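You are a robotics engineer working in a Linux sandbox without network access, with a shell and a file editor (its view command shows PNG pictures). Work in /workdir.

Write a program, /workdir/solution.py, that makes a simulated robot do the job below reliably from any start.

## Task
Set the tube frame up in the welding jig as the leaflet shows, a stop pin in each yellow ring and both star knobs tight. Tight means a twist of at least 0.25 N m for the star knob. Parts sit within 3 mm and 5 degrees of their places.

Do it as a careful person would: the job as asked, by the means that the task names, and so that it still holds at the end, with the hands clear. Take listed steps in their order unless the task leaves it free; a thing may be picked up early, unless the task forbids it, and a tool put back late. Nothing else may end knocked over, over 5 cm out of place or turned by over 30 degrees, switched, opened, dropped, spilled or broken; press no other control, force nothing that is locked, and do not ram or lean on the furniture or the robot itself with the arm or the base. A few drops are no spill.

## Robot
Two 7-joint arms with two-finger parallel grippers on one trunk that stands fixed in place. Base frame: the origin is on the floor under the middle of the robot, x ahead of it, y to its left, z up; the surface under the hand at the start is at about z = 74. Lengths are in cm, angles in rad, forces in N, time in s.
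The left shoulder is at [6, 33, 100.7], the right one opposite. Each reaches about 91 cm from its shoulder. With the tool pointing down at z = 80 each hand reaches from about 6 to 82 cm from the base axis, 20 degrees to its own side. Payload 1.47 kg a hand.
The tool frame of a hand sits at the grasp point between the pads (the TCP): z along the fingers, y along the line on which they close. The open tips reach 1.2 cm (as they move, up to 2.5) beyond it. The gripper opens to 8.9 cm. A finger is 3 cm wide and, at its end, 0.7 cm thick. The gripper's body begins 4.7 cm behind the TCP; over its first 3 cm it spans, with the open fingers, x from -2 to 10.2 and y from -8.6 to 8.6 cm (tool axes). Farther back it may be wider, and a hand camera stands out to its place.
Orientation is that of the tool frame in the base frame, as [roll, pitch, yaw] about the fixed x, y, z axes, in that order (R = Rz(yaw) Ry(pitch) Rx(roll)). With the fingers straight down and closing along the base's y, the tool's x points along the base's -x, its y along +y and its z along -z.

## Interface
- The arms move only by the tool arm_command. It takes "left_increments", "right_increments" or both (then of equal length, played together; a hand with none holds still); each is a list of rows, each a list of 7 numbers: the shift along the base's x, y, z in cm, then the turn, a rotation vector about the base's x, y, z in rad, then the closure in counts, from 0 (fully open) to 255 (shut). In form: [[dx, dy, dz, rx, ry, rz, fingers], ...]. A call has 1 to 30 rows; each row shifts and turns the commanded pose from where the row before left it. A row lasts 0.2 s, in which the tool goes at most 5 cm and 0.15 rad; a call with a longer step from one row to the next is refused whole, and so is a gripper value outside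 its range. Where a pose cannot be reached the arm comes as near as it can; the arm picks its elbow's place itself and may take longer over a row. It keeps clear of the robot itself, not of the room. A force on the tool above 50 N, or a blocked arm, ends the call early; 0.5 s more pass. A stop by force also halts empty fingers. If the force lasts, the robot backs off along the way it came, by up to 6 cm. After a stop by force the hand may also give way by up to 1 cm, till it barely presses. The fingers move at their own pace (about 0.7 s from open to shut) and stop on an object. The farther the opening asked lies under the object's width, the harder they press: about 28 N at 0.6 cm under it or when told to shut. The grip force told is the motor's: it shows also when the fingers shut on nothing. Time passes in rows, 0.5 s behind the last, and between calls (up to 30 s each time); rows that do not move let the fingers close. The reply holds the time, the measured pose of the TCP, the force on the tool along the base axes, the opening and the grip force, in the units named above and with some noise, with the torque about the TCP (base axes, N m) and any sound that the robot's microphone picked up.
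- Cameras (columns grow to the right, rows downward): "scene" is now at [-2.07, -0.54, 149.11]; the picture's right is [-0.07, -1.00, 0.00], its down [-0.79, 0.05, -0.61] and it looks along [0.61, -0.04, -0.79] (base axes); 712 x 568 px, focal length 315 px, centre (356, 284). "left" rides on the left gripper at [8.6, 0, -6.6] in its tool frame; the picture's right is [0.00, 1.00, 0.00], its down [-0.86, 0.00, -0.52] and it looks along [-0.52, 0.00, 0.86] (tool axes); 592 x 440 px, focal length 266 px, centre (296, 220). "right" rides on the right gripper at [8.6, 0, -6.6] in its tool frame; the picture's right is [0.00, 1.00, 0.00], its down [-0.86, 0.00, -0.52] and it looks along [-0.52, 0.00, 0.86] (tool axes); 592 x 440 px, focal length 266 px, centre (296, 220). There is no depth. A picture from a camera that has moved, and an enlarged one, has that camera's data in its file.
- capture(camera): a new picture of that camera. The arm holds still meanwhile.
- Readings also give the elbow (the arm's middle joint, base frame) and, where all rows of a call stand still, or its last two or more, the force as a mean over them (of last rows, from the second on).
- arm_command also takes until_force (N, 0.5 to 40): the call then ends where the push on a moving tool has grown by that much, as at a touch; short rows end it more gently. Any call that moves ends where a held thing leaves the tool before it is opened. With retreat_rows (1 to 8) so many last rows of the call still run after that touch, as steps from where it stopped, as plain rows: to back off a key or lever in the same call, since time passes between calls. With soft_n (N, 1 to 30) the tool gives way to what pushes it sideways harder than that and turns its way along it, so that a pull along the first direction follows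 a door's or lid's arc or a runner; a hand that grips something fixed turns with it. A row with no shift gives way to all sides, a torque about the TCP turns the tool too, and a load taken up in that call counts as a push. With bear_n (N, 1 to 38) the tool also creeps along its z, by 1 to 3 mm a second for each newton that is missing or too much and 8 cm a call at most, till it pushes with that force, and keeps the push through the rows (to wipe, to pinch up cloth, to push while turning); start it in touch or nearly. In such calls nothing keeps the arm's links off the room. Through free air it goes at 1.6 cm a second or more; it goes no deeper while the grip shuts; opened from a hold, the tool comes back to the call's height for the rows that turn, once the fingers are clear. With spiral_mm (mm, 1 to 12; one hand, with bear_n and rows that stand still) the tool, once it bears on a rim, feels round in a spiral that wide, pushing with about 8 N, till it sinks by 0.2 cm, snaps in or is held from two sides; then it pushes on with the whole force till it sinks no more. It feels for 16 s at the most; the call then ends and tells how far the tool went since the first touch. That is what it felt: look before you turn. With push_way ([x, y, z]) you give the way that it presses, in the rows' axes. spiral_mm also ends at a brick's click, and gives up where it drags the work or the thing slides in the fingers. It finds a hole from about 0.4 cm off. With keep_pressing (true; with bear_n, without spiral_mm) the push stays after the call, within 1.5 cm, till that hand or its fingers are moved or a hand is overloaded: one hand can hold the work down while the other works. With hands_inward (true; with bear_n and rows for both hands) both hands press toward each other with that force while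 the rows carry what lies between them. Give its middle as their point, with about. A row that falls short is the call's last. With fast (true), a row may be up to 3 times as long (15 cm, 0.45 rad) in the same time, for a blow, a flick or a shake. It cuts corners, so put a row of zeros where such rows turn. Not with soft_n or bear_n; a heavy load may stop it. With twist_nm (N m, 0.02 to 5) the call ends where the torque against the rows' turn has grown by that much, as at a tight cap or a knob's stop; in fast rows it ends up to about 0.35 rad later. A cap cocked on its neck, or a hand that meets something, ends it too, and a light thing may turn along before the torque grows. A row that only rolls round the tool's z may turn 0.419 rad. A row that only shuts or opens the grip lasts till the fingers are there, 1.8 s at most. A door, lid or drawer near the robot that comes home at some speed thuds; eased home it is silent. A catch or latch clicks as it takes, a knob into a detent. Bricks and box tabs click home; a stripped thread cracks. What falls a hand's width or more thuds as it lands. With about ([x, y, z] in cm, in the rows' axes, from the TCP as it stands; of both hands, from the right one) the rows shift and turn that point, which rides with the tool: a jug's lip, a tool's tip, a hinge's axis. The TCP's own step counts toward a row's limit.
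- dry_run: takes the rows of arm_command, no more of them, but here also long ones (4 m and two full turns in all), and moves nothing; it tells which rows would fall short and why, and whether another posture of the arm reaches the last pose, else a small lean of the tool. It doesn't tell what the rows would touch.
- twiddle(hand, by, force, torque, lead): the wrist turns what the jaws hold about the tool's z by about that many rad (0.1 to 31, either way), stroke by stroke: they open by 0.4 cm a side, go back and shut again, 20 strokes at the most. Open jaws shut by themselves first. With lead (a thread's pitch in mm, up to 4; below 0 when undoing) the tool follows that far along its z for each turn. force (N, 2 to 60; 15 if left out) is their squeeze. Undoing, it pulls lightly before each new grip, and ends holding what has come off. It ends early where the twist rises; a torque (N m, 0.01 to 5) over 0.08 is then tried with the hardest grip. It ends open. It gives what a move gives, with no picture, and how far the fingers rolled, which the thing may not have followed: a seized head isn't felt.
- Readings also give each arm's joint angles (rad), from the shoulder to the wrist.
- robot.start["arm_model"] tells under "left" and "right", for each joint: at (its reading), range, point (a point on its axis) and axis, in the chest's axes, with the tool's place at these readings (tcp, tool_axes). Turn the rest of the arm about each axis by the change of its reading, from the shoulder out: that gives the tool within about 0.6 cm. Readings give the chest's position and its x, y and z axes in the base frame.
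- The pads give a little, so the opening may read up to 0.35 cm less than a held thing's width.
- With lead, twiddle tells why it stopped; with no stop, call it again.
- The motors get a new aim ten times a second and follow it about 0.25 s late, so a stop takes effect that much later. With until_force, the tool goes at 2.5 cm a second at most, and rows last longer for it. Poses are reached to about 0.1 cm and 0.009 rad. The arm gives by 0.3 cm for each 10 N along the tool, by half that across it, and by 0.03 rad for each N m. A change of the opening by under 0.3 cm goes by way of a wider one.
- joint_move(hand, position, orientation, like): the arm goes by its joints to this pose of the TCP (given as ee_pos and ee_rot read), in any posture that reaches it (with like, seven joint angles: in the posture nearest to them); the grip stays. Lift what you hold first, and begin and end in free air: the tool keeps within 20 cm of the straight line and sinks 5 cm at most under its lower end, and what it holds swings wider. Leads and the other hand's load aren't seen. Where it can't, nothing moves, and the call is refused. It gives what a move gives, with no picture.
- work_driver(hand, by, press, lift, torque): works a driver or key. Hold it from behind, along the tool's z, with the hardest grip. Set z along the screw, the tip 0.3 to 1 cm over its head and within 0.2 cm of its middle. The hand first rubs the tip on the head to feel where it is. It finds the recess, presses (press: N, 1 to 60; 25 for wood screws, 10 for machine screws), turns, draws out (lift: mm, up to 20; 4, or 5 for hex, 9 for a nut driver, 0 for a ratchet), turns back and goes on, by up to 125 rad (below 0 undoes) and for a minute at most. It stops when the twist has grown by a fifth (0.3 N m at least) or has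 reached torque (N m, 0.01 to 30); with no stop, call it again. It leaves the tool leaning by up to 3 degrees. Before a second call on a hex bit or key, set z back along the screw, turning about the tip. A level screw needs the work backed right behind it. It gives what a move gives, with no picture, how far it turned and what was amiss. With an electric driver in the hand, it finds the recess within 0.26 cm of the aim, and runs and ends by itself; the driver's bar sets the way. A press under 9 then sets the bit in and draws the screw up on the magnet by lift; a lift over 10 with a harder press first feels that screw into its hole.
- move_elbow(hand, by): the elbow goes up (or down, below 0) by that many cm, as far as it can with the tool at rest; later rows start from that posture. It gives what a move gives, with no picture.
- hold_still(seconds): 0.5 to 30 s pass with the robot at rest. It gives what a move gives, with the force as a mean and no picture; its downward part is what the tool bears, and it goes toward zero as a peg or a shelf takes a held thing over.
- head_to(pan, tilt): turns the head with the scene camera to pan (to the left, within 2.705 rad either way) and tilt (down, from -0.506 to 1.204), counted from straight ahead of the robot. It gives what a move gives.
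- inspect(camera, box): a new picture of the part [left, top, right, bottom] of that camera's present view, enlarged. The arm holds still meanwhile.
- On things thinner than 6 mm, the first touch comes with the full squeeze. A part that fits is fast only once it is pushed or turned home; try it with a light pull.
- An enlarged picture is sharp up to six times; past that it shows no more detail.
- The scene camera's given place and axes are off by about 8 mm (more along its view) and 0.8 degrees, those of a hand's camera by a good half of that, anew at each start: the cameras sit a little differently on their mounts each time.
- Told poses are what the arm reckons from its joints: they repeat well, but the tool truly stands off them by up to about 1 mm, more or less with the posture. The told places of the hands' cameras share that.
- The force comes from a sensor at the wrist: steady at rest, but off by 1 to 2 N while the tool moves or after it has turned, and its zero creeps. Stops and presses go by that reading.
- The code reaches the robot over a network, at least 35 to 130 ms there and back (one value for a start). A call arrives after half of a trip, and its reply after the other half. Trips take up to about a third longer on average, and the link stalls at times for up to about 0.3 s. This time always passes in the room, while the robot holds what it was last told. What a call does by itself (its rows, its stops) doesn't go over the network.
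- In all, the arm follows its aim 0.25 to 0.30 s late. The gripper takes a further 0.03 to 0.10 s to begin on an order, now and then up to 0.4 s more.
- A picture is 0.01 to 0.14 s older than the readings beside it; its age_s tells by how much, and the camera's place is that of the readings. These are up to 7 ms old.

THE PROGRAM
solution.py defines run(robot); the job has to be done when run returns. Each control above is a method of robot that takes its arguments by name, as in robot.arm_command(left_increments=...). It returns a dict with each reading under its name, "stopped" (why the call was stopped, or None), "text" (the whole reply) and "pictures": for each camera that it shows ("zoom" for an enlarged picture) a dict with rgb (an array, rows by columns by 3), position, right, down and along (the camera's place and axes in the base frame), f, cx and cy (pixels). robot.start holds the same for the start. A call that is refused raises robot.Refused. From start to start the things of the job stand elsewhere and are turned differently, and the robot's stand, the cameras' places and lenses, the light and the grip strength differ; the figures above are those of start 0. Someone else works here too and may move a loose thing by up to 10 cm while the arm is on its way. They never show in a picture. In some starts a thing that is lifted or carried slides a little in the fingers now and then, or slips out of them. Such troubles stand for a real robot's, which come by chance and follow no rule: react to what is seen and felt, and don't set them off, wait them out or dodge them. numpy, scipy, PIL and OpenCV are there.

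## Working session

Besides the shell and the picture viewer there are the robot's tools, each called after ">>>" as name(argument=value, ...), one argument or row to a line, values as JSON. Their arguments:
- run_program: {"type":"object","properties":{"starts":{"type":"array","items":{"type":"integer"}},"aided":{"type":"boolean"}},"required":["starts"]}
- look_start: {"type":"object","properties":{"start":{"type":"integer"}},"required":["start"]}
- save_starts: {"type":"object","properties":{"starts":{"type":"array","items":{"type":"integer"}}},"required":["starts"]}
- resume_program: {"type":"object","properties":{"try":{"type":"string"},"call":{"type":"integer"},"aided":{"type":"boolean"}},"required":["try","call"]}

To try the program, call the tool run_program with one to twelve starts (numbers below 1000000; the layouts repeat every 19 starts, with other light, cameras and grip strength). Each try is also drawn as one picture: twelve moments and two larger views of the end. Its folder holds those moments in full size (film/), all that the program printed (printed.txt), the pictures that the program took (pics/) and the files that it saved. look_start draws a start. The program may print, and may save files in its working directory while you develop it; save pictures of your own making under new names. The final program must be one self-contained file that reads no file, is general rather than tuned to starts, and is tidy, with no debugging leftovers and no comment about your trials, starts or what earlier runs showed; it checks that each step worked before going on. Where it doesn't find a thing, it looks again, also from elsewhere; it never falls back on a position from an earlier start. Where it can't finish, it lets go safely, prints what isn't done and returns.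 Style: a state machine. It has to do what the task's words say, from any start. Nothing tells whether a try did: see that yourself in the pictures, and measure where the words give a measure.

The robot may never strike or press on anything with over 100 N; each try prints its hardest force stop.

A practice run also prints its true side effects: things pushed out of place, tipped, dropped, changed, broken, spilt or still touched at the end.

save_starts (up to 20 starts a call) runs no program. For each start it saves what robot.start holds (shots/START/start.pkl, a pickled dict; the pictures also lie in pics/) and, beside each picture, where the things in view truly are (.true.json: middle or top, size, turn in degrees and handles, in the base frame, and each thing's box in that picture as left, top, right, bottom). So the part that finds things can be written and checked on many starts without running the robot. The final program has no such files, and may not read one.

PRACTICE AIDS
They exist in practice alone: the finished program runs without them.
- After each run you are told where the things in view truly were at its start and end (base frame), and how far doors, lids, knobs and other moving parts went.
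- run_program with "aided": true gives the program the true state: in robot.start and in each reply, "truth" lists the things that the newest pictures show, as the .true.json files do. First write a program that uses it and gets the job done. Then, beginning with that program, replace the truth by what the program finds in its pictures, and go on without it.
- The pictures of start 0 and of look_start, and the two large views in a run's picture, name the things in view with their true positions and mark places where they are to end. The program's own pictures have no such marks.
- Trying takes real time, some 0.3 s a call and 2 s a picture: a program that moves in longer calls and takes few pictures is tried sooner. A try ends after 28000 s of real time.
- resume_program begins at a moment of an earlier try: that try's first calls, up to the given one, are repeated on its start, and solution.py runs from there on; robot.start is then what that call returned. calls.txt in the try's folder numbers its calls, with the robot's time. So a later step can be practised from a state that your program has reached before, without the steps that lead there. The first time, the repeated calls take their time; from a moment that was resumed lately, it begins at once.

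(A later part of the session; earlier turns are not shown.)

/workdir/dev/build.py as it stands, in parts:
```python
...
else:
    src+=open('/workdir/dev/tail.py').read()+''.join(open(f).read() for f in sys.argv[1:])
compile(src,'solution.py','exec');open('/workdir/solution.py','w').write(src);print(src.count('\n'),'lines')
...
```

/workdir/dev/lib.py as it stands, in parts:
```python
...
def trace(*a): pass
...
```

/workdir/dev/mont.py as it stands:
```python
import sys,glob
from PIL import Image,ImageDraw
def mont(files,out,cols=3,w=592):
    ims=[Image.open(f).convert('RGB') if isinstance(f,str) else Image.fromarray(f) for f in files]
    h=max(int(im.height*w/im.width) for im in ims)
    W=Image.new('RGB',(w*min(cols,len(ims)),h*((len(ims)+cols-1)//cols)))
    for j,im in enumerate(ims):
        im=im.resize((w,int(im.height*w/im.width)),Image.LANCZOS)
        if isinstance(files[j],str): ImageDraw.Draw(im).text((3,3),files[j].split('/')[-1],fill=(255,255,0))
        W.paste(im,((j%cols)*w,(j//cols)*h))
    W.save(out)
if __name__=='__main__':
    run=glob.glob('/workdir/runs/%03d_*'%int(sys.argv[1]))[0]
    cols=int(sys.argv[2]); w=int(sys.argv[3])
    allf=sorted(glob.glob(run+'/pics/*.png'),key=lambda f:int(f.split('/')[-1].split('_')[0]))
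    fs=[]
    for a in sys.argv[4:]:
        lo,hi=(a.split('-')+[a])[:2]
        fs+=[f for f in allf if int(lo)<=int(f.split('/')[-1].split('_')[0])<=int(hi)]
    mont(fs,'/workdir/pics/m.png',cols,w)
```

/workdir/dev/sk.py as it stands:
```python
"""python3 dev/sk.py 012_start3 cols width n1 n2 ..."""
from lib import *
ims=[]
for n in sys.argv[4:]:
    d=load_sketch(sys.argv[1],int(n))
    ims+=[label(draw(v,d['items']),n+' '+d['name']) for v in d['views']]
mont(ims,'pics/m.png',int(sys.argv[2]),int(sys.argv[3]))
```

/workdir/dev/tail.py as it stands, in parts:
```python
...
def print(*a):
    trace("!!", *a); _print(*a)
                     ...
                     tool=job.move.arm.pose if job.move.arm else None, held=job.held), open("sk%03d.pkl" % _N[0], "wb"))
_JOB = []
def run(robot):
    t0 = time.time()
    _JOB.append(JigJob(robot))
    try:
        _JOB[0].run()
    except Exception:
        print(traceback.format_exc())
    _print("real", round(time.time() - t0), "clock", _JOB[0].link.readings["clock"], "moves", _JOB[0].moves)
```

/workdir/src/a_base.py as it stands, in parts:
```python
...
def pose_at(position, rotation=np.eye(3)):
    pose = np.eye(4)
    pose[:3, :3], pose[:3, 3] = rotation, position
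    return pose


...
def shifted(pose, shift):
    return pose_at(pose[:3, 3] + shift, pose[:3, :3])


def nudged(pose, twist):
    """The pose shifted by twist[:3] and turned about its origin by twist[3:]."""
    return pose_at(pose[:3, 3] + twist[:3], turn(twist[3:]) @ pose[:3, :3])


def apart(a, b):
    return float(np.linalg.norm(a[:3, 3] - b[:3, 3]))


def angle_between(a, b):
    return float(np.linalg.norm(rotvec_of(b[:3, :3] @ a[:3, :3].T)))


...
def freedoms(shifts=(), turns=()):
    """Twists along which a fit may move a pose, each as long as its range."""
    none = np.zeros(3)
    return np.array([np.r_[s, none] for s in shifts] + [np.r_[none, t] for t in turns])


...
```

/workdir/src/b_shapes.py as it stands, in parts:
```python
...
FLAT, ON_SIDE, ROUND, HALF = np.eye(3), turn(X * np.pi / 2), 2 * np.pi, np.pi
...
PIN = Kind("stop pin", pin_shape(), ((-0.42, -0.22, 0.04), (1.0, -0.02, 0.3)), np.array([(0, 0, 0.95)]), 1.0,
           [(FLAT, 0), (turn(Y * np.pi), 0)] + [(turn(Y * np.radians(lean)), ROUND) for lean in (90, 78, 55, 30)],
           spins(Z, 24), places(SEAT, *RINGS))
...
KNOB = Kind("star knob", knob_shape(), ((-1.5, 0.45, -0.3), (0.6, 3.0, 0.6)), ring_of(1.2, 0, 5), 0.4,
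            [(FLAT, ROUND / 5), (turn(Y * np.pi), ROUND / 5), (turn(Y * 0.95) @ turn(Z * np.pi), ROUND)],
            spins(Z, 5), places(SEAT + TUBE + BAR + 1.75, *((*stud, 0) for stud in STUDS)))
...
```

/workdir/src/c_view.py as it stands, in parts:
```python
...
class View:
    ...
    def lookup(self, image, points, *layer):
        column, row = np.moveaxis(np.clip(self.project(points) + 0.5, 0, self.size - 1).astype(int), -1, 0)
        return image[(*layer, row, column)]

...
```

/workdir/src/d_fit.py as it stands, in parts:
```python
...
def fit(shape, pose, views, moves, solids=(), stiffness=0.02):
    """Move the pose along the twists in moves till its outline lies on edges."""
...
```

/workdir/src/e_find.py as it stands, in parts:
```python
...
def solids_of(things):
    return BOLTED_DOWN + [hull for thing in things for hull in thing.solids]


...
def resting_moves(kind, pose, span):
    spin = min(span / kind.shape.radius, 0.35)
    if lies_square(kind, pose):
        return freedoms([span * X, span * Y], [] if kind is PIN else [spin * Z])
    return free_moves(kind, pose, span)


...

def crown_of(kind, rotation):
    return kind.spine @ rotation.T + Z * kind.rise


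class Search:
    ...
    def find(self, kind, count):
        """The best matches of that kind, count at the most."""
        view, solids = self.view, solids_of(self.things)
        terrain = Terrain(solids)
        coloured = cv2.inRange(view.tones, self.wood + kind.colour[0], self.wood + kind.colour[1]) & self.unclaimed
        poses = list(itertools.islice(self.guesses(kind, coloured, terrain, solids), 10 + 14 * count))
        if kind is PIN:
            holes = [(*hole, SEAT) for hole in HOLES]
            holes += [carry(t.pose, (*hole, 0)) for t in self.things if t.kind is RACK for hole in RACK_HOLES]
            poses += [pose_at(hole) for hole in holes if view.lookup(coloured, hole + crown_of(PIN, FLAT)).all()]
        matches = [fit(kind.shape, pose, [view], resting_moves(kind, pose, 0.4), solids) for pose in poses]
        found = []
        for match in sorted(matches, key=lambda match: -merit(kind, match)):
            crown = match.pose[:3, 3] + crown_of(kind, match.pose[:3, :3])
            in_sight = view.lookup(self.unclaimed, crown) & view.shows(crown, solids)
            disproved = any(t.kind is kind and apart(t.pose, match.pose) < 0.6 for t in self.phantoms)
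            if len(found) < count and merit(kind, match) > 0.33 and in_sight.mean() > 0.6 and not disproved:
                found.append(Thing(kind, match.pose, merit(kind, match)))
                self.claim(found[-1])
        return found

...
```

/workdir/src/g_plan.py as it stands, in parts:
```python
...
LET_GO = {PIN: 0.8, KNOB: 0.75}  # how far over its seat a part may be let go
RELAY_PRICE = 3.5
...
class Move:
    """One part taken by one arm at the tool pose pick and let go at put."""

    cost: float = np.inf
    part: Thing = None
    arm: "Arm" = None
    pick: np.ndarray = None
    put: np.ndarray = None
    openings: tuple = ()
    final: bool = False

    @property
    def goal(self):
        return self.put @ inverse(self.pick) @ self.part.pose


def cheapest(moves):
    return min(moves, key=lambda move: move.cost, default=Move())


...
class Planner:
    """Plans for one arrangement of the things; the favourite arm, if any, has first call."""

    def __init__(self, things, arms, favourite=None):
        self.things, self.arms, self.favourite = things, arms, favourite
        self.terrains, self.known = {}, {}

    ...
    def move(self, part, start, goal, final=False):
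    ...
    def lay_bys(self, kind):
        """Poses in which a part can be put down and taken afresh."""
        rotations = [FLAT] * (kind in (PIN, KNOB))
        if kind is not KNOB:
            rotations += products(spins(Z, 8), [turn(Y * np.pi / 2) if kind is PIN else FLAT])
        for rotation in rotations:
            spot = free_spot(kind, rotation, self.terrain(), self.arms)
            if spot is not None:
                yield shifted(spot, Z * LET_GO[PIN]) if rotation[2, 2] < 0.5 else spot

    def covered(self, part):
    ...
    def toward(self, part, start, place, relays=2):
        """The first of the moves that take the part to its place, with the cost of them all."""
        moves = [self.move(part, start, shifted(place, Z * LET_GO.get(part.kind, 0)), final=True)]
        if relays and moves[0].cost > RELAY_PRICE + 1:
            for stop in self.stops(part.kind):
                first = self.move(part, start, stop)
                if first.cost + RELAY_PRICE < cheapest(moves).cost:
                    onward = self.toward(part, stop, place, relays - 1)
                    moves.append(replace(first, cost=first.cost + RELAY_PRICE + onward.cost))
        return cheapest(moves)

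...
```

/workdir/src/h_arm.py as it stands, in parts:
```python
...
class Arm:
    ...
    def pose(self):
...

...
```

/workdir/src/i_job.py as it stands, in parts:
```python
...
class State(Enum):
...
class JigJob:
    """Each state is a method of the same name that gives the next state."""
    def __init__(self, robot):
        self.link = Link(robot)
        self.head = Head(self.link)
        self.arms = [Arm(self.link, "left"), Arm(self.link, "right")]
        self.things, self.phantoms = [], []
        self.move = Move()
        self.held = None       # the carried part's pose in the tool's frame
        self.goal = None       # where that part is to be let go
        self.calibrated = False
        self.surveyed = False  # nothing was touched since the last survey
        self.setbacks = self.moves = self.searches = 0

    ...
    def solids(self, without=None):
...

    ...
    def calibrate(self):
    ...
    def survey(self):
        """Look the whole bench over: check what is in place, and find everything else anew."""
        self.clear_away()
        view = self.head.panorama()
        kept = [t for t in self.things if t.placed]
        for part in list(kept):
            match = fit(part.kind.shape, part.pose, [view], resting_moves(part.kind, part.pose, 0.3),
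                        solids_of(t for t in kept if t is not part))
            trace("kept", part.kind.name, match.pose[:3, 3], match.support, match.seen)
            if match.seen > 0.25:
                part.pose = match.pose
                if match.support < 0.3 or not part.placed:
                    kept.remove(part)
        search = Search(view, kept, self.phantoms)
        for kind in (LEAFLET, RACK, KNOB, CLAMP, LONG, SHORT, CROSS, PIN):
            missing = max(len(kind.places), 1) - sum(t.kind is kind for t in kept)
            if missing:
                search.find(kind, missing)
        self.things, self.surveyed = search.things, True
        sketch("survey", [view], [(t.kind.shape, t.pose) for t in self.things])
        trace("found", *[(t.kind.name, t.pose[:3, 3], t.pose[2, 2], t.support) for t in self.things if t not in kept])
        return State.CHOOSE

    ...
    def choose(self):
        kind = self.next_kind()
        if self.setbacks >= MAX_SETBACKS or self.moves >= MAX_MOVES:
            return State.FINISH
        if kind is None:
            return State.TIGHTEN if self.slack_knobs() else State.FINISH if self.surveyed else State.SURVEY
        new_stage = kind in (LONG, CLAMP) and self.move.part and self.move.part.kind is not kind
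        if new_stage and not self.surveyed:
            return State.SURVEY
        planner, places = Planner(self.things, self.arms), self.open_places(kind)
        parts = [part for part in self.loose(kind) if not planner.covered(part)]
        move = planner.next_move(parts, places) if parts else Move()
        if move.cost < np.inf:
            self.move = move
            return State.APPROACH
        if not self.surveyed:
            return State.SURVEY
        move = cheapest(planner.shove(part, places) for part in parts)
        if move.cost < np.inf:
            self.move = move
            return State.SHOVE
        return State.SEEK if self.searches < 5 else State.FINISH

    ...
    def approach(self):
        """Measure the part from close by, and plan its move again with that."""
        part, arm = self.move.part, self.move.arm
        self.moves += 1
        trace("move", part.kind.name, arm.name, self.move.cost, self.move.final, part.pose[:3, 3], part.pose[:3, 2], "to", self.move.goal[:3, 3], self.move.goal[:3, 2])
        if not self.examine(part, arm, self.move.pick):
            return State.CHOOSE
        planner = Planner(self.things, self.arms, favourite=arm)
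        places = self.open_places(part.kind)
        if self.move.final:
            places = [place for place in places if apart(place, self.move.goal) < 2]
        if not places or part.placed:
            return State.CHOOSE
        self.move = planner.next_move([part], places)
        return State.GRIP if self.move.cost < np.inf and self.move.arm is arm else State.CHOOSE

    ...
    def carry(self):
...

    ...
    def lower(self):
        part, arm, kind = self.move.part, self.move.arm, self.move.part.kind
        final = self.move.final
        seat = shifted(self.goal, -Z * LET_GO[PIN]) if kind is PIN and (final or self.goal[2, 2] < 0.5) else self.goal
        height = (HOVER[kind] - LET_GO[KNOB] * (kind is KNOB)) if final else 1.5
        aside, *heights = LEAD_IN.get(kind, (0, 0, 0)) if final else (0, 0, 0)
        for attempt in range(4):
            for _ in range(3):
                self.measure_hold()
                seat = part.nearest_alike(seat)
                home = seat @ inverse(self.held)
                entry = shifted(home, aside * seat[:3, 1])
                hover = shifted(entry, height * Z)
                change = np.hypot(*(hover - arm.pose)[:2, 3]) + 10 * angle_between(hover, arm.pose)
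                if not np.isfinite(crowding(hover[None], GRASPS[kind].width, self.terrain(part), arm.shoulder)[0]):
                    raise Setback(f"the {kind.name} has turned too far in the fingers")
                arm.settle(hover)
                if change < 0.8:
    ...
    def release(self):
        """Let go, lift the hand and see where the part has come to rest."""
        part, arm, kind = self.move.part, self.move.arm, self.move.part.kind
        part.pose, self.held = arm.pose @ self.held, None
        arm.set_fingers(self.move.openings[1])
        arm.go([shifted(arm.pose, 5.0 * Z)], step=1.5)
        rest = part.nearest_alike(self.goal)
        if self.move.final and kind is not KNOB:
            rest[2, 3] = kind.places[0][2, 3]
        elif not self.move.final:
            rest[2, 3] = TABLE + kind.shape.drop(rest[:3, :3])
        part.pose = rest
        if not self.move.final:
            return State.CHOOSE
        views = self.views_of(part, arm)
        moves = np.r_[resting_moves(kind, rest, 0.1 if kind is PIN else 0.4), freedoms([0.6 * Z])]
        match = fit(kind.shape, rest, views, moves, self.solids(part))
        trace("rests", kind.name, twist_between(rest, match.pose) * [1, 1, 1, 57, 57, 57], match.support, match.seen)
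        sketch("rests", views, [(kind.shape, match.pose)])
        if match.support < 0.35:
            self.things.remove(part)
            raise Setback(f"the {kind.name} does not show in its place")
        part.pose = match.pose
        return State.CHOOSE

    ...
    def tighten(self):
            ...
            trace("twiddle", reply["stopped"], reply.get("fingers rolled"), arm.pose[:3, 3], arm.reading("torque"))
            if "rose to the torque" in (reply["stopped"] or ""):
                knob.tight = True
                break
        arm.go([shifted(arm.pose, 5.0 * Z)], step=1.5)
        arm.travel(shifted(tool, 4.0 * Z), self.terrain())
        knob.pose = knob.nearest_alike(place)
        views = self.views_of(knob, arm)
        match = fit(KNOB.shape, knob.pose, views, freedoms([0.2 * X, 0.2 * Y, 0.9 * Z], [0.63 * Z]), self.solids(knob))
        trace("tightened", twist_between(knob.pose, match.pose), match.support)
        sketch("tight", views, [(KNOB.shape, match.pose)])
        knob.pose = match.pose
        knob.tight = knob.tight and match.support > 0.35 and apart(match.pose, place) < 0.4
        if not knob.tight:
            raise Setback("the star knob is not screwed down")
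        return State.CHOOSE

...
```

```bash
cd /workdir && cat > dev/tv.sh <<'E'
#!/bin/bash
# dev/tv.sh run [from-pattern] : compact trace
f=$(ls -d /workdir/runs/*$1 | tail -1)/trace.txt
awk -v p="${2:-.}" '$0~p{on=1} on' $f | grep -v -E "^(travel|joints|settled|== (CHOOSE|APPROACH|GRIP|CARRY|LOWER|RELEASE|RECOVER)|KEYS|kept|jig|calibrate|width)" | sed -e 's/stopped stopped in row/stop/; s/the commanded pose.*got//; s/the force on the tool changed by as much as was asked;/force/; s/0\.00/0/g; s/-0\([] ]\)/0\1/g' | cut -c1-${W:-200}
E
chmod +x dev/tv.sh; dev/tv.sh 014_start13 "move star knob" | grep -v -E "^(hold|around|sketch .* around)" | head -70
```

```text
move star knob left 0.26 True [16.18 35.80 -1.50] [0 0 1.00] to [0 -7.50 6.10] [0 0 1.00]
examined [-0.11 -0.01 0 0 0 -0.30] 0.81 1.00
sketch 55 examine
grip 0.26 (5.90 5.90) [-0.31 -0.10 1.21] [0.25 0.07 -0.97] [0.15 -0.21 -0.97]
sketch 56 hold
stop 6 (left hand): force  [-0.10 -0.30 -0.50] [0.05 0 1.43 0 0 0]
lowered star knob 0 stay -0.20 left 1.23 [-0.10 -0.30 -0.50] [0.05 0 1.23 0.02 -0.02 0.17]
sketch 57 hold
stop 6 (left hand): force  [-0.60 0.40 -0.20] [-0.02 -0.04 1.46 0.01 0 0]
lowered star knob 1 stay -0.20 left 1.26 [-0.60 0.40 -0.20] [-0.02 -0.04 1.26 0.30 0.10 0.02]
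stop 3 (left hand): it sank and bears again, or is held from two sides; the commanded pose is now the measured one [0 -0.20 1.20] [-0.02 0.08 -1.23 0 0 0]
spiral left 0.03 [-0.04 0.04 0.03 0 0 0]
rests star knob [0.01 0 0.11 0 0 -0.53] 0.69 1.83
sketch 58 rests
move star knob left 2.68 True [15.44 1.61 -1.50] [0 0 1.00] to [0 7.50 6.10] [0 0 1.00]
examined [-0.18 0 0 0 0 -0.08] 0.76 1.00
sketch 59 examine
grip 2.64 (5.90 5.90) [-0.05 0.02 2.02] [0.42 -0.02 -0.91] [0.40 -0.13 -0.91]
sketch 60 hold
stop 11 (left hand): force  [-0.10 -0.20 0.10] [-0.03 -0.01 0.29 0 0 0]
lowered star knob 0 stay -0.20 left 0.09 [-0.10 -0.20 0.10] [-0.03 -0.01 0.09 0.10 -0.11 -0.06]
rests star knob [0.01 -0.01 0.12 0 0 -0.07] 0.74 2.00
sketch 61 rests
== TIGHTEN 814.90
twiddle None 19.02 [-0.02 7.48 7.47] [-0.42 0.86 -0.01]
twiddle None 15.71 [0.02 7.48 7.37] [-0.44 0.81 -0.01]
twiddle the twist at the wrist rose to the torque asked for 3.81 [0.02 7.47 7.36] [0.05 -0.09 -0.01]
tightened [-0.04 -0.04 0.12 0 0 0.50] 0.30
sketch 62 tight
!! tighten: the star knob is not screwed down
== SURVEY 993.70
sketch 63 survey
found (leaflet [20.35 -0.52 -3.25] 1.00 0.70) (pin rack [-1.50 29.02 -0.35] 1.00 0.65)
== TIGHTEN 998.40
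twiddle the twist at the wrist rose to the torque asked for 0 [0.05 7.45 6.88] [0.07 0.01 0]
tightened [0.01 -0.01 0.10 0 0 -0.09] 0.71
sketch 64 tight
== TIGHTEN 1030.60
twiddle None 18.68 [0.07 -7.53 7.56] [-0.07 0.01 0.04]
twiddle None 15.71 [0.11 -7.51 7.33] [-0.14 -0.17 0.03]
twiddle the twist at the wrist rose to the torque asked for 3.61 [0.04 -7.56 7.35] [-0.04 -0.07 0.01]
tightened [-0.06 -0.05 0.09 0 0 -0.05] 0.17
sketch 65 tight
!! tighten: the star knob is not screwed down
== SURVEY 1219.00
sketch 66 survey
found (leaflet [20.36 -0.53 -3.25] 1.00 0.71) (pin rack [-1.49 29.01 -0.35] 1.00 0.65)
== SEEK 1224.30
== SURVEY 1294.30
sketch 79 survey
found (leaflet [20.36 -0.52 -3.25] 1.00 0.70) (pin rack [-1.49 29.02 -0.35] 1.00 0.65)
== SEEK 1299.40
== SURVEY 1366.80
sketch 92 survey
found (leaflet [20.35 -0.53 -3.25] 1.00 0.71) (pin rack [-1.49 29.01 -0.35] 1.00 0.65)
== SEEK 1372.10
== SURVEY 1437.80
sketch 105 survey
found (leaflet [20.36 -0.52 -3.25] 1.00 0.70) (pin rack [-1.49 29.02 -0.35] 1.00 0.65)
== SEEK 1443.10
== SURVEY 1509.20
sketch 118 survey
found (leaflet [20.36 -0.53 -3.25] 1.00 0.70) (pin rack [-1.48 29.01 -0.35] 1.00 0.64)
== SEEK 1514.30
== SURVEY 1578.80
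sketch 131 survey
found (leaflet [20.36 -0.53 -3.25] 1.00 0.71) (pin rack [-1.48 29.01 -0.35] 1.00 0.64)
== FINISH 1584.70
!! Not done: 1 x star knob not in place
```

```bash
cd /workdir && dev/tv.sh 014_start17 "move star knob" | grep -v -E "^(hold|around|sketch .* around)" | head -60
```

```text
move star knob left 0.04 True [9.11 45.64 -1.50] [0 0 1.00] to [0 7.50 6.10] [0 0 1.00]
examined [0.01 -0.17 0 0 0 -0.02] 0.73 1.00
sketch 149 examine
grip 0.04 (5.90 5.90) [0 0 1.25] [0 0 -1.00] [0 0 -1.00]
sketch 150 hold
stop 10 (left hand): force  [0.40 0.80 0.60] [0.02 0.02 0.30 0 0 0]
lowered star knob 0 stay -0.20 left 0.10 [0.40 0.80 0.60] [0.02 0.02 0.10 0.17 -0.03 0]
rests star knob [0.03 0 0.11 0 0 0.30] 0.69 2.00
sketch 151 rests
move star knob left 0.29 True [16.20 34.84 -1.50] [0 0 1.00] to [0 -7.50 6.10] [0 0 1.00]
examined [0 -0.08 0 0 0 0.40] 0.82 1.00
sketch 152 examine
grip 0.29 (5.90 5.90) [-0.31 0.10 1.21] [0.25 0.08 -0.97] [0.25 -0.08 -0.97]
sketch 153 hold
stop 6 (left hand): force  [-0.30 0 -0.50] [-0.01 -0.04 1.37 0 0 0]
lowered star knob 0 stay -0.20 left 1.17 [-0.30 0 -0.50] [-0.01 -0.04 1.17 -0.01 0.01 0.06]
sketch 154 hold
stop 10 (left hand): force  [0.70 -0.70 0.60] [0 0 0.23 0 0 0]
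lowered star knob 1 stay -0.20 left 0.03 [0.70 -0.70 0.60] [0 0 0.03 0.07 0.02 -0.10]
rests star knob [0.03 -0.01 0.14 0 0 -0.07] 0.71 2.00
sketch 155 rests
== TIGHTEN 2400.20
twiddle None 19.02 [0.15 7.51 7.76] [-0.27 -0.31 0.01]
twiddle None 15.71 [0.02 7.57 7.79] [-0.25 -0.36 0]
twiddle the twist at the wrist rose to the torque asked for 3.19 [0.06 7.52 7.81] [-0.01 -0.09 0]
tightened [-0.15 -0.03 0.21 0 0 0.04] 0.18
sketch 156 tight
!! tighten: the star knob is not screwed down
== SURVEY 2575.60
sketch 157 survey
found (leaflet [21.13 0.62 -3.25] 1.00 0.71) (pin rack [-1.46 29.01 -0.35] 1.00 0.70)
== SEEK 2580.40
== SURVEY 2647.80
sketch 170 survey
found (leaflet [21.13 -0.42 -3.25] 1.00 0.70) (pin rack [-1.46 29.00 -0.35] 1.00 0.69)
== SEEK 2653.30
== SURVEY 2720.80
sketch 183 survey
found (leaflet [20.73 0.61 -3.25] 1.00 0.70) (pin rack [-1.45 29.01 -0.35] 1.00 0.70)
== SEEK 2727.00
== SURVEY 2794.00
sketch 196 survey
found (leaflet [21.12 0.61 -3.25] 1.00 0.72) (pin rack [-1.47 29.00 -0.35] 1.00 0.69)
== SEEK 2799.30
== SURVEY 2864.70
sketch 209 survey
found (leaflet [21.12 0.61 -3.25] 1.00 0.72) (pin rack [-1.46 29.00 -0.35] 1.00 0.69)
== SEEK 2870.20
== SURVEY 2935.90
sketch 222 survey
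found (leaflet [21.13 0.62 -3.25] 1.00 0.72) (pin rack [-1.46 29.01 -0.35] 1.00 0.69)
== FINISH 2942.00
!! Not done: 1 x star knob not in place
!! Not done: star knob not tight
```

```bash
cd /workdir && python3 dev/sk.py 014_start13 4 450 56 62 64 65
```

```text
(no output)
```

View /workdir/pics/m.png

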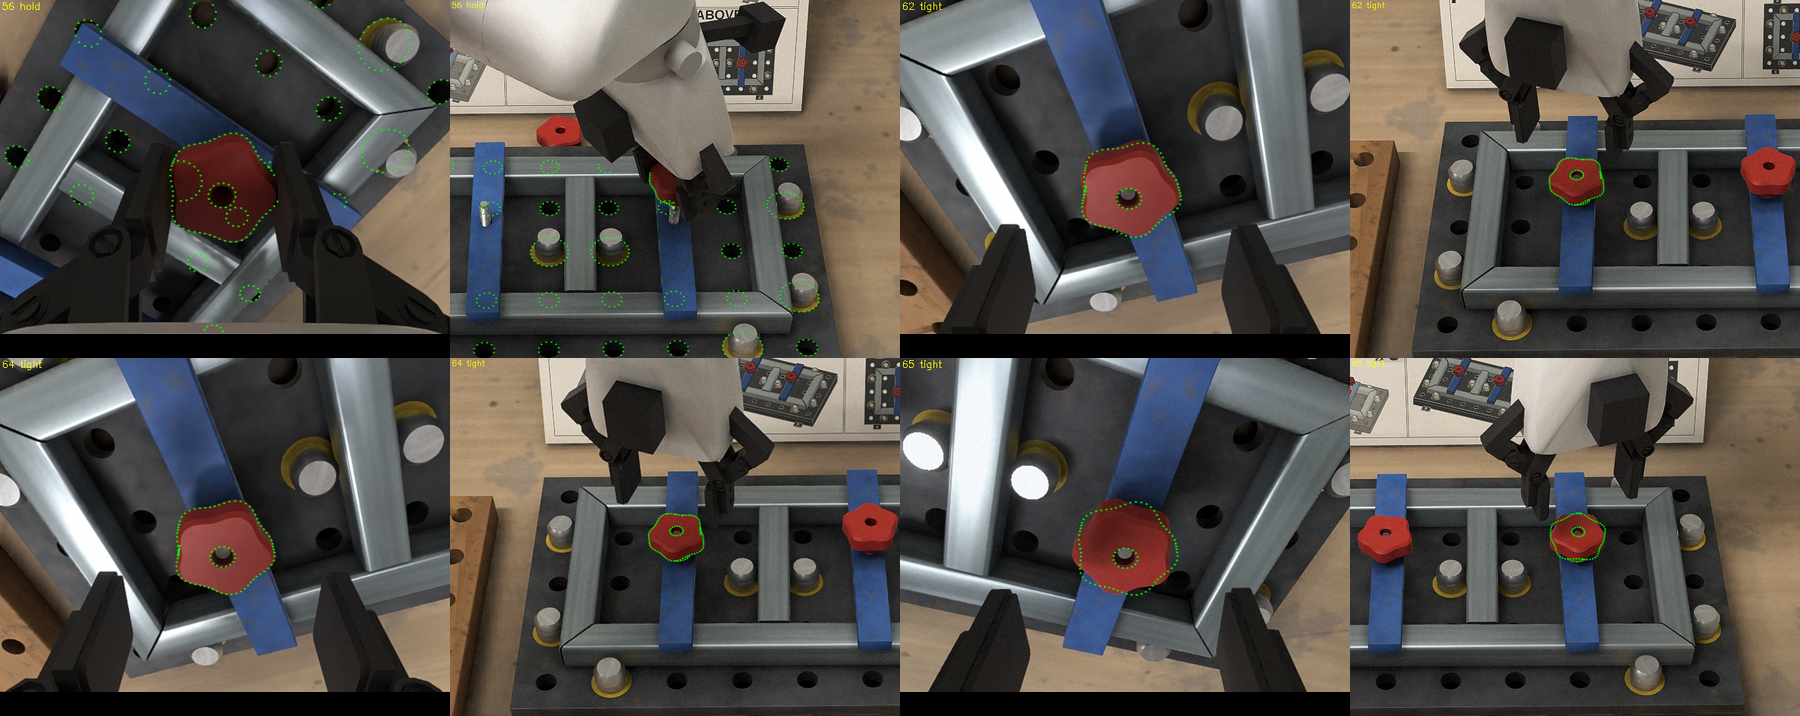

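```bash
cd /workdir && W=150 dev/tv.sh 014_start17 | grep -E "^(move|!!|== SURVEY|rests)" | head -130 | cut -c1-120
```

```text
== SURVEY 78.50
move stop pin right 0.30 True [-21.49 7.28 -1.10] [0 0 1.00] to [10 -12.50 0.70] [0 0 1.00]
rests stop pin [0.01 -0.03 0.02 0 0 0] 0.73 1.58
move stop pin right 0 True [-23.81 26.76 -1.10] [0 0 1.00] to [-5.00 -17.50 0.70] [0 0 1.00]
rests stop pin [0 0 0.03 0 0 0] 0.74 1.51
move stop pin right 0 True [-19.91 -1.89 -1.10] [0 0 1.00] to [5.00 -17.50 0.70] [0 0 1.00]
rests stop pin [0 -0.02 0.03 0 0 0] 0.75 1.58
move stop pin right 0.04 True [-17.19 16.68 -1.10] [0 0 1.00] to [-10 12.50 0.70] [0 0 1.00]
!! grip: the fingers shut to 0.0 cm, which is not the stop pin
== SURVEY 238.00
move stop pin left 0.30 True [-22.10 16.92 -1.10] [0 0 1.00] to [5.00 17.50 0.70] [0 0 1.00]
rests stop pin [0.02 0.01 0.03 0 0 0] 0.77 1.58
move stop pin left 0.05 True [-18.21 31.86 -1.10] [0 0 1.00] to [0 2.50 0.70] [0 0 1.00]
rests stop pin [0.03 0 0.02 0 0 0] 0.73 1.37
move stop pin left 1.63 True [-13.98 -0.01 -1.10] [0 0 1.00] to [-10 12.50 0.70] [0 0 1.00]
rests stop pin [-0.01 0.03 0.03 0 0 0] 0.81 1.32
move stop pin left 2.10 True [25.31 35.86 -1.10] [0 0 1.00] to [10 12.50 0.70] [0 0 1.00]
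rests stop pin [0 0.02 0.03 0 0 0] 0.68 1.76
move stop pin left 2.14 True [-1.68 21.71 -1.10] [0 0 1.00] to [-5.00 17.50 0.70] [0 0 1.00]
rests stop pin [0 -0.01 0.01 0 0 0] 0.80 1.41
move stop pin left 3.27 True [11.26 21.39 -1.10] [0 0 1.00] to [0 -2.50 0.70] [0 0 1.00]
rests stop pin [-0.02 -0.04 0.02 0 0 0] 0.70 1.43
move stop pin left 8.65 False [-16.95 21.79 -2.09] [-0.06 -1.00 -0.02] to [-20 6.00 -1.27] [0 -1.00 0]
move stop pin left 8.20 False [-20 6.00 -2.07] [0 -1.00 0] to [-20 -3.00 -1.27] [0 -1.00 0]
move stop pin left 8.25 False [-20 -3.00 -2.07] [0 -1.00 0] to [-20 6.00 -1.27] [0 -1.00 0]
move stop pin left 8.20 False [-20 6.00 -2.07] [0 -1.00 0] to [-20 -3.00 -1.27] [0 -1.00 0]
move stop pin left 8.25 False [-20 -3.00 -2.07] [0 -1.00 0] to [-20 6.00 -1.27] [0 -1.00 0]
move stop pin left 8.20 False [-20 6.00 -2.07] [0 -1.00 0] to [-20 -3.00 -1.27] [0 -1.00 0]
move stop pin left 8.25 False [-20 -3.00 -2.07] [0 -1.00 0] to [-20 6.00 -1.27] [0 -1.00 0]
move stop pin left 8.20 False [-20 6.00 -2.07] [0 -1.00 0] to [-20 -3.00 -1.27] [0 -1.00 0]
move stop pin left 8.25 False [-20 -3.00 -2.07] [0 -1.00 0] to [-20 6.00 -1.27] [0 -1.00 0]
move stop pin left 8.20 False [-20 6.00 -2.07] [0 -1.00 0] to [-20 -3.00 -1.27] [0 -1.00 0]
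move stop pin left 8.25 False [-20 -3.00 -2.07] [0 -1.00 0] to [-20 6.00 -1.27] [0 -1.00 0]
move stop pin left 8.20 False [-20 6.00 -2.07] [0 -1.00 0] to [-20 -3.00 -1.27] [0 -1.00 0]
move stop pin left 8.25 False [-20 -3.00 -2.07] [0 -1.00 0] to [-20 6.00 -1.27] [0 -1.00 0]
move stop pin left 8.20 False [-20 6.00 -2.07] [0 -1.00 0] to [-20 -3.00 -1.27] [0 -1.00 0]
move stop pin left 8.25 False [-20 -3.00 -2.07] [0 -1.00 0] to [-20 6.00 -1.27] [0 -1.00 0]
move stop pin left 8.20 False [-20 6.00 -2.07] [0 -1.00 0] to [-20 -3.00 -1.27] [0 -1.00 0]
move stop pin left 8.25 False [-20 -3.00 -2.07] [0 -1.00 0] to [-20 6.00 -1.27] [0 -1.00 0]
move stop pin left 8.20 False [-20 6.00 -2.07] [0 -1.00 0] to [-20 -3.00 -1.27] [0 -1.00 0]
move stop pin left 8.25 False [-20 -3.00 -2.07] [0 -1.00 0] to [-20 6.00 -1.27] [0 -1.00 0]
move stop pin left 8.20 False [-20 6.00 -2.07] [0 -1.00 0] to [-20 -3.00 -1.27] [0 -1.00 0]
move stop pin left 8.25 False [-20 -3.00 -2.07] [0 -1.00 0] to [-20 6.00 -1.27] [0 -1.00 0]
move stop pin left 8.20 False [-20 6.00 -2.07] [0 -1.00 0] to [-20 -3.00 -1.27] [0 -1.00 0]
!! carry: the left arm was stopped: stopped in row 9 (left hand): the held thing left the tool; the commanded pose is no
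== SURVEY 1166.80
move stop pin left 8.88 False [-20.03 -1.37 -2.03] [-0.03 -1.00 0.08] to [-20 7.00 -1.27] [0 -1.00 0]
move stop pin left 8.22 False [-20 8.00 -2.07] [0 -1.00 0] to [-20 -1.00 -1.27] [0 -1.00 0]
!! grip: the left arm was stopped: stopped in row 7 (left hand): the held thing left the tool; the commanded pose is now
== SURVEY 1253.80
move stop pin right 8.84 False [-19.81 7.32 -2.07] [-0.13 -0.99 -0.07] to [-20 -1.00 -1.27] [0 -1.00 0]
move stop pin right 8.60 False [-22.00 -1.00 -2.07] [0 -1.00 0] to [-19.00 7.00 -1.27] [0 -1.00 0]
move stop pin right 8.53 False [-19.00 7.00 -2.07] [0 -1.00 0] to [-22.00 -1.00 -1.27] [0 -1.00 0]
move stop pin right 8.60 False [-22.00 -1.00 -2.07] [0 -1.00 0] to [-19.00 7.00 -1.27] [0 -1.00 0]
move stop pin right 8.53 False [-19.00 7.00 -2.07] [0 -1.00 0] to [-22.00 -1.00 -1.27] [0 -1.00 0]
move stop pin right 8.60 False [-20 -2.00 -2.07] [0 -1.00 0] to [-20 7.00 -1.27] [0 -1.00 0]
move stop pin right 8.55 False [-20 7.00 -2.07] [0 -1.00 0] to [-20 -2.00 -1.27] [0 -1.00 0]
move stop pin right 8.60 False [-20 -2.00 -2.07] [0 -1.00 0] to [-20 7.00 -1.27] [0 -1.00 0]
move stop pin right 8.55 False [-20 7.00 -2.07] [0 -1.00 0] to [-20 -2.00 -1.27] [0 -1.00 0]
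move stop pin right 8.60 False [-20 -2.00 -2.07] [0 -1.00 0] to [-20 7.00 -1.27] [0 -1.00 0]
move stop pin right 8.55 False [-20 7.00 -2.07] [0 -1.00 0] to [-20 -2.00 -1.27] [0 -1.00 0]
move stop pin right 8.60 False [-20 -2.00 -2.07] [0 -1.00 0] to [-20 7.00 -1.27] [0 -1.00 0]
move stop pin right 8.55 False [-20 7.00 -2.07] [0 -1.00 0] to [-20 -2.00 -1.27] [0 -1.00 0]
move stop pin right 8.60 False [-20 -2.00 -2.07] [0 -1.00 0] to [-20 7.00 -1.27] [0 -1.00 0]
move stop pin right 8.55 False [-20 7.00 -2.07] [0 -1.00 0] to [-20 -2.00 -1.27] [0 -1.00 0]
move stop pin right 8.60 False [-20 -2.00 -2.07] [0 -1.00 0] to [-20 7.00 -1.27] [0 -1.00 0]
move stop pin right 8.55 False [-20 7.00 -2.07] [0 -1.00 0] to [-20 -2.00 -1.27] [0 -1.00 0]
move stop pin right 8.60 False [-20 -2.00 -2.07] [0 -1.00 0] to [-20 7.00 -1.27] [0 -1.00 0]
!! carry: the right arm was stopped: stopped in row 9 (right hand): the held thing left the tool; the commanded pose is 
== SURVEY 1854.50
move stop pin left 8.25 False [-20.91 6.31 -2.00] [0 -1.00 0] to [-20 -1.00 -1.10] [0 0 1.00]
move stop pin left 8.26 False [-20 -2.00 -2.07] [0 -1.00 0] to [-20 7.00 -1.27] [0 -1.00 0]
!! grip: the left arm was stopped: stopped in row 7 (left hand): the held thing left the tool; the commanded pose is now
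== SURVEY 1941.00
move stop pin left 4.07 True [-19.68 -2.03 -2.08] [0.05 -0.99 0.16] to [-10 -12.50 0.70] [0 0 1.00]
rests stop pin [-0.07 0.06 0.44 0 0 0] 0.85 1.00
move stop pin left 0.46 True [-10.07 -12.44 0.34] [0 0 1.00] to [-10 -12.50 0.70] [0 0 1.00]
rests stop pin [-0.02 -0.05 0.02 0 0 0] 0.77 1.60
== SURVEY 2063.70
move long tube right 3.82 True [3.45 -30.38 -2.00] [0 0 1.00] to [7.50 0 1.15] [0 0 1.00]
rests long tube [0.04 0.10 0.10 0 0 -0.26] 0.62 1.67
move long tube right 0.74 True [0 -25.82 -2.00] [0 0 1.00] to [-7.50 0 1.15] [0 0 1.00]
rests long tube [-0.09 -0.05 0.10 0 0 0.06] 0.74 1.63
move short tube right 0.68 True [4.57 -50.82 -2.00] [0 0 1.00] to [0 15.00 1.15] [0 0 1.00]
rests short tube [0.03 0.02 0.03 0 0 -0.06] 0.58 1.37
move short tube right 0.85 True [-24.83 -43.85 -2.00] [0 0 1.00] to [0 -15.00 1.15] [0 0 1.00]
rests short tube [-0.01 -0.07 -0.14 0 0 -0.11] 0.74 1.15
move cross tube right 1.52 True [8.26 -40.78 -2.00] [0 0 1.00] to [0 0 1.15] [0 0 1.00]
rests cross tube [0.01 0.07 0 0 0 0.02] 0.66 1.34
== SURVEY 2249.90
move clamp bar left 0.63 True [-7.31 53.42 -2.65] [0 0 1.00] to [0 7.50 3.00] [0 0 1.00]
rests clamp bar [0.08 0.03 0.04 0 0 0.19] 0.78 1.88
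move clamp bar left 0.59 True [-8.00 43.02 -2.65] [0 0 1.00] to [0 -7.50 3.00] [0 0 1.00]
rests clamp bar [0.04 -0.04 0.07 0 0 -0.04] 0.69 1.53
move star knob left 0.04 True [9.11 45.64 -1.50] [0 0 1.00] to [0 7.50 6.10] [0 0 1.00]
rests star knob [0.03 0 0.11 0 0 0.30] 0.69 2.00
move star knob left 0.29 True [16.20 34.84 -1.50] [0 0 1.00] to [0 -7.50 6.10] [0 0 1.00]
rests star knob [0.03 -0.01 0.14 0 0 -0.07] 0.71 2.00
!! tighten: the star knob is not screwed down
== SURVEY 2575.60
== SURVEY 2647.80
== SURVEY 2720.80
== SURVEY 2794.00
== SURVEY 2864.70
== SURVEY 2935.90
!! Not done: 1 x star knob not in place
!! Not done: star knob not tight
```

```bash
cd /workdir && cat > dev/t.py <<'E'
from lib import *
import lib,json
lib.trace=lambda *a: print(*[np.round(x,3) if not isinstance(x,str) else x for x in a])
for r,py in (('014_start17',-5.47),('014_start14',-.47),('014_start16',-.47)):
  for n in('left','right'):
    fs=sorted(glob.glob(f'runs/{r}/pics/0*_{n}.png'))[1:7]
    P=[dict(json.load(open(f[:-3]+'json')),rgb=cv2.imread(f)[...,::-1].copy()) for f in fs]
    for p in P: p['position']=np.array(p['position'])
    calibrate(P,pose_at((61.5,py,77.25)),3.0)
E
python3 dev/t.py; grep -h "^jig" runs/014_start17/trace.txt | awk 'NR%2==1' | head -24; grep -h "^hold" runs/014_start14/trace.txt | awk 'NR%3==0' | head -30
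```

```text
calibrate 36 [ 0.07 -0.59  0.89  0.   -0.   -0.01 -0.08  0.2  -0.17  0.  ] 0.351 [61.42 -5.27 77.08] 0.159
calibrate 36 [-0.11 -0.37  0.6  -0.    0.    0.    0.05 -0.15  0.1   0.  ] 0.07 [61.55 -5.62 77.35] 0.047
calibrate 35 [ 0.31 -0.15 -0.5  -0.    0.    0.   -0.04 -0.02 -0.07 -0.  ] 0.166 [61.47 -0.49 77.18] -0.174
calibrate 36 [-0.14 -0.16  0.17  0.    0.01  0.01 -0.05 -0.22  0.01  0.  ] 0.353 [61.45 -0.69 77.27] 0.079
calibrate 37 [-0.12 -0.69  0.07  0.   -0.    0.   -0.25 -0.1  -0.   -0.  ] 0.133 [61.25 -0.57 77.25] -0.02
calibrate 36 [-0.42  0.27 -0.27  0.   -0.   -0.    0.08  0.04 -0.03 -0.  ] 0.133 [61.58 -0.42 77.22] -0.007
jig [0.01 0.04 0.07] [-0.01 -0.14 0.05] 0.83 0.25
jig [0.02 0.03 0.02] [0.12 -0.11 0.03] 0.89 0.16
jig [0.04 0.04 0.10] [0.09 0.04 0.07] 0.91 0.16
jig [0.09 -0.00 0.14] [-0.14 0.23 -0.06] 0.85 0.19
jig [0.03 0.04 0.09] [-0.24 0.25 -0.02] 0.80 0.33
jig [0.05 0.04 0.11] [-0.09 0.09 -0.08] 0.88 0.16
jig [0.08 -0.01 0.07] [-0.11 0.02 -0.09] 0.94 0.12
jig [0.08 0.02 0.15] [-0.11 -0.05 -0.13] 0.87 0.13
jig [0.03 0.07 0.08] [-0.04 0.36 -0.08] 0.90 0.24
jig [0.11 0.12 -0.01] [0.04 -0.02 -0.20] 0.94 0.13
jig [0.00 -0.01 -0.02] [0.04 -0.03 -0.05] 0.94 0.13
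jig [-0.02 -0.01 -0.02] [-0.01 0.02 -0.05] 0.86 0.16
jig [-0.01 -0.03 0.01] [0.01 -0.01 0.07] 0.76 0.42
jig [-0.02 -0.02 -0.05] [-0.08 -0.02 0.01] 0.82 0.37
jig [-0.01 0.01 -0.02] [0.03 -0.01 0.02] 0.80 0.37
jig [-0.01 0.03 0.01] [-0.01 0.00 0.02] 0.78 0.32
jig [-0.01 -0.02 0.02] [0.01 0.03 -0.06] 0.82 0.29
jig [-0.02 -0.02 -0.02] [-0.05 0.06 -0.02] 0.77 0.29
jig [0.02 0.02 -0.00] [-0.00 0.03 0.03] 0.78 0.26
jig [-0.02 -0.00 0.00] [-0.05 0.06 -0.04] 0.79 0.14
jig [0.02 0.01 -0.01] [-0.00 0.06 0.04] 0.81 0.18
jig [0.04 -0.03 0.10] [-0.10 0.10 -0.02] 0.76 0.14
hold [0.06 0.03 -0.02 0.00 0.18 -0.02] 0.62 1.32
hold [0.05 0.02 -0.04 -0.00 0.19 0.00] 0.60 1.37
hold [0.05 -0.01 0.41 0.00 -0.47 -0.00] 0.64 1.30
hold [0.01 -0.02 -0.03 0.00 0.25 -0.00] 0.62 1.29
hold [0.07 -0.01 -0.09 0.00 0.30 0.00] 0.70 0.81
hold [-0.03 -0.02 -0.04 0.00 -0.06 0.01] 0.69 1.20
hold [0.06 -0.01 -0.03 0.00 0.70 -0.00] 0.64 1.15
hold [0.05 -0.01 -0.03 0.00 0.80 -0.00] 0.69 1.01
hold [0.17 -0.01 -0.19 0.00 0.01 -0.00] 0.76 0.90
hold [-0.22 -0.00 0.14 0.01 -0.58 0.03] 0.66 1.67
hold [0.07 -0.01 -0.08 0.00 0.04 -0.01] 0.67 1.32
hold [0.09 0.01 -0.06 0.00 0.07 -0.03] 0.81 1.25
hold [0.12 0.03 -0.08 -0.03 0.12 0.10] 0.62 1.33
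hold [0.08 0.03 -0.05 -0.00 -0.21 0.07] 0.73 1.59
hold [0.00 0.02 0.10 -0.01 -0.23 0.04] 0.61 1.55
hold [0.28 0.03 -0.48 0.00 -0.26 -0.14] 0.73 1.59
hold [0.21 0.03 -0.50 0.00 -0.29 -0.19] 0.69 1.64
hold [0.06 0.02 -0.05 0.00 -0.15 -0.24] 0.65 1.44
hold [0.03 -0.02 -0.08 -0.00 0.36 0.06] 0.77 1.60
hold [0.10 -0.02 -0.14 -0.00 0.85 0.00] 0.77 1.26
hold [0.05 -0.00 -0.00 -0.04 -3.87 0.15] 0.70 1.05
hold [-0.01 0.00 0.01 0.02 -2.06 -0.05] 0.72 1.01
hold [0.10 -0.01 -0.09 -0.21 2.40 0.21] 0.80 0.94
```

```bash
cd /workdir && python3 - <<'E'
def sub(p,*pairs):
    s=open(p).read()
    for a,b in pairs:
        assert s.count(a)==1,(p,a,s.count(a))
        s=s.replace(a,b)
    open(p,'w').write(s)
open('dev/ed.py','w').write('''def sub(p,*pairs):
    p='/workdir/src/'+p if '/' not in p else p
    s=open(p).read()
    for a,b in pairs:
        assert s.count(a)==1,(p,a,s.count(a))
        s=s.replace(a,b)
    open(p,'w').write(s)
def swap(p,start,end,new):
    """replace from the line holding start up to (not including) the line holding end"""
    p='/workdir/src/'+p
    s=open(p).read();assert s.count(start)==1,(start,s.count(start))
    i=s.index(start);j=s.index(end,i+1) if end else len(s)
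    open(p,'w').write(s[:i]+new+s[j:])
''')
sub('src/g_plan.py',
('''                yield shifted(spot, Z * LET_GO[PIN]) if rotation[2, 2] < 0.5 else spot
''','''                yield spot
'''),
('''                first = self.move(part, start, stop)
                if first.cost + RELAY_PRICE < cheapest(moves).cost:
                    onward = self.toward(part, stop, place, relays - 1)
                    moves.append(replace(first, cost=first.cost + RELAY_PRICE + onward.cost))
''','''                first = self.move(part, start, shifted(stop, Z * LET_GO[PIN] * (stop[2, 2] < 0.5)))
                price = RELAY_PRICE * (1 + sum(angle_between(stop, used) < 0.1 for used in self.used_stops))
                if first.cost + price < cheapest(moves).cost:
                    onward = self.toward(part, stop, place, relays - 1)
                    moves.append(replace(first, cost=first.cost + price + onward.cost, stop=stop))
'''),
('''    final: bool = False

''','''    final: bool = False
    stop: np.ndarray = None

'''),
('''    def __init__(self, things, arms, favourite=None):
        self.things, self.arms, self.favourite = things, arms, favourite
''','''    def __init__(self, things, arms, used_stops=(), favourite=None):
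        self.things, self.arms, self.used_stops, self.favourite = things, arms, used_stops, favourite
'''))
sub('src/i_job.py',
('Planner(self.things, self.arms), self.open','Planner(self.things, self.arms, self.used_stops), self.open'),
('Planner(self.things, self.arms, favourite=arm)','Planner(self.things, self.arms, self.used_stops, favourite=arm)'),
('self.things, self.phantoms = [], []','self.things, self.phantoms, self.used_stops = [], [], []'),
('''        if not self.move.final:
            return State.CHOOSE
        views''','''        if not self.move.final:
            self.used_stops.append(self.move.stop)
            return State.CHOOSE
        self.used_stops = []
        views'''),
('''            match = fit(part.kind.shape, part.pose, [view], resting_moves(part.kind, part.pose, 0.3),
                        solids_of(t for t in kept if t is not part))
''','''            match = fit(part.kind.shape, part.pose, [view], resting_moves(part.kind, part.pose, 0.3),
                        solids_of(t for t in kept if t is not part))
'''),
('''        match = fit(KNOB.shape, knob.pose, views, freedoms([0.2 * X, 0.2 * Y, 0.9 * Z], [0.63 * Z]), self.solids(knob))
''','''        match = knob_on_stud(place, views, self.solids(knob))
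'''))
sub('src/e_find.py',
('''def crown_of(''','''def knob_on_stud(place, views, solids):
    """The best match of a knob at any spin and any height on the stud of that place."""
    moves = freedoms([0.1 * X, 0.1 * Y, 0.5 * Z], [0.2 * Z])
    starts = [nudged(place, np.r_[height * Z, spin * Z]) for height in (0.1, 0.8) for spin in np.arange(5) * ROUND / 25]
    return max((fit(KNOB.shape, start, views, moves, solids) for start in starts), key=lambda match: match.support)


def crown_of('''),
('''        matches = [fit(kind.shape, pose, [view], resting_moves(kind, pose, 0.4), solids) for pose in poses]
''','''        elif kind is not KNOB:
            poses += [place for place in kind.places if view.lookup(coloured, carry(place, crown_of(kind, FLAT))).mean() > 0.5]
        matches = [fit(kind.shape, pose, [view], resting_moves(kind, pose, 0.4), solids) for pose in poses]
        if kind is KNOB:
            matches += [knob_on_stud(place, [view], solids) for place in kind.places
                        if view.lookup(coloured, carry(place, crown_of(kind, FLAT))).mean() > 0.5]
'''))
sub('src/h_arm.py',
('''        for _ in range(3):
            if apart(self.pose, pose) > 0.025 or angle_between(self.pose, pose) > 0.003:
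''','''        for leeway in (1, 1.5, 2):
            if apart(self.pose, pose) > 0.04 * leeway or angle_between(self.pose, pose) > 0.004 * leeway:
'''))
s=open('dev/tail.py').read()
s=s.replace('''_JOB = []
''','''_JOB = []
_T0 = time.time()
_choose = JigJob.choose
def _limited(self):
    if self.link.readings["clock"] > 2500 or self.searches > 1:
        print("DEV LIMIT"); return State.FINISH
    return _choose(self)
JigJob.choose = _limited
''')
open('dev/tail.py','w').write(s)
E
python3 dev/build.py
```

```text
1896 lines
```

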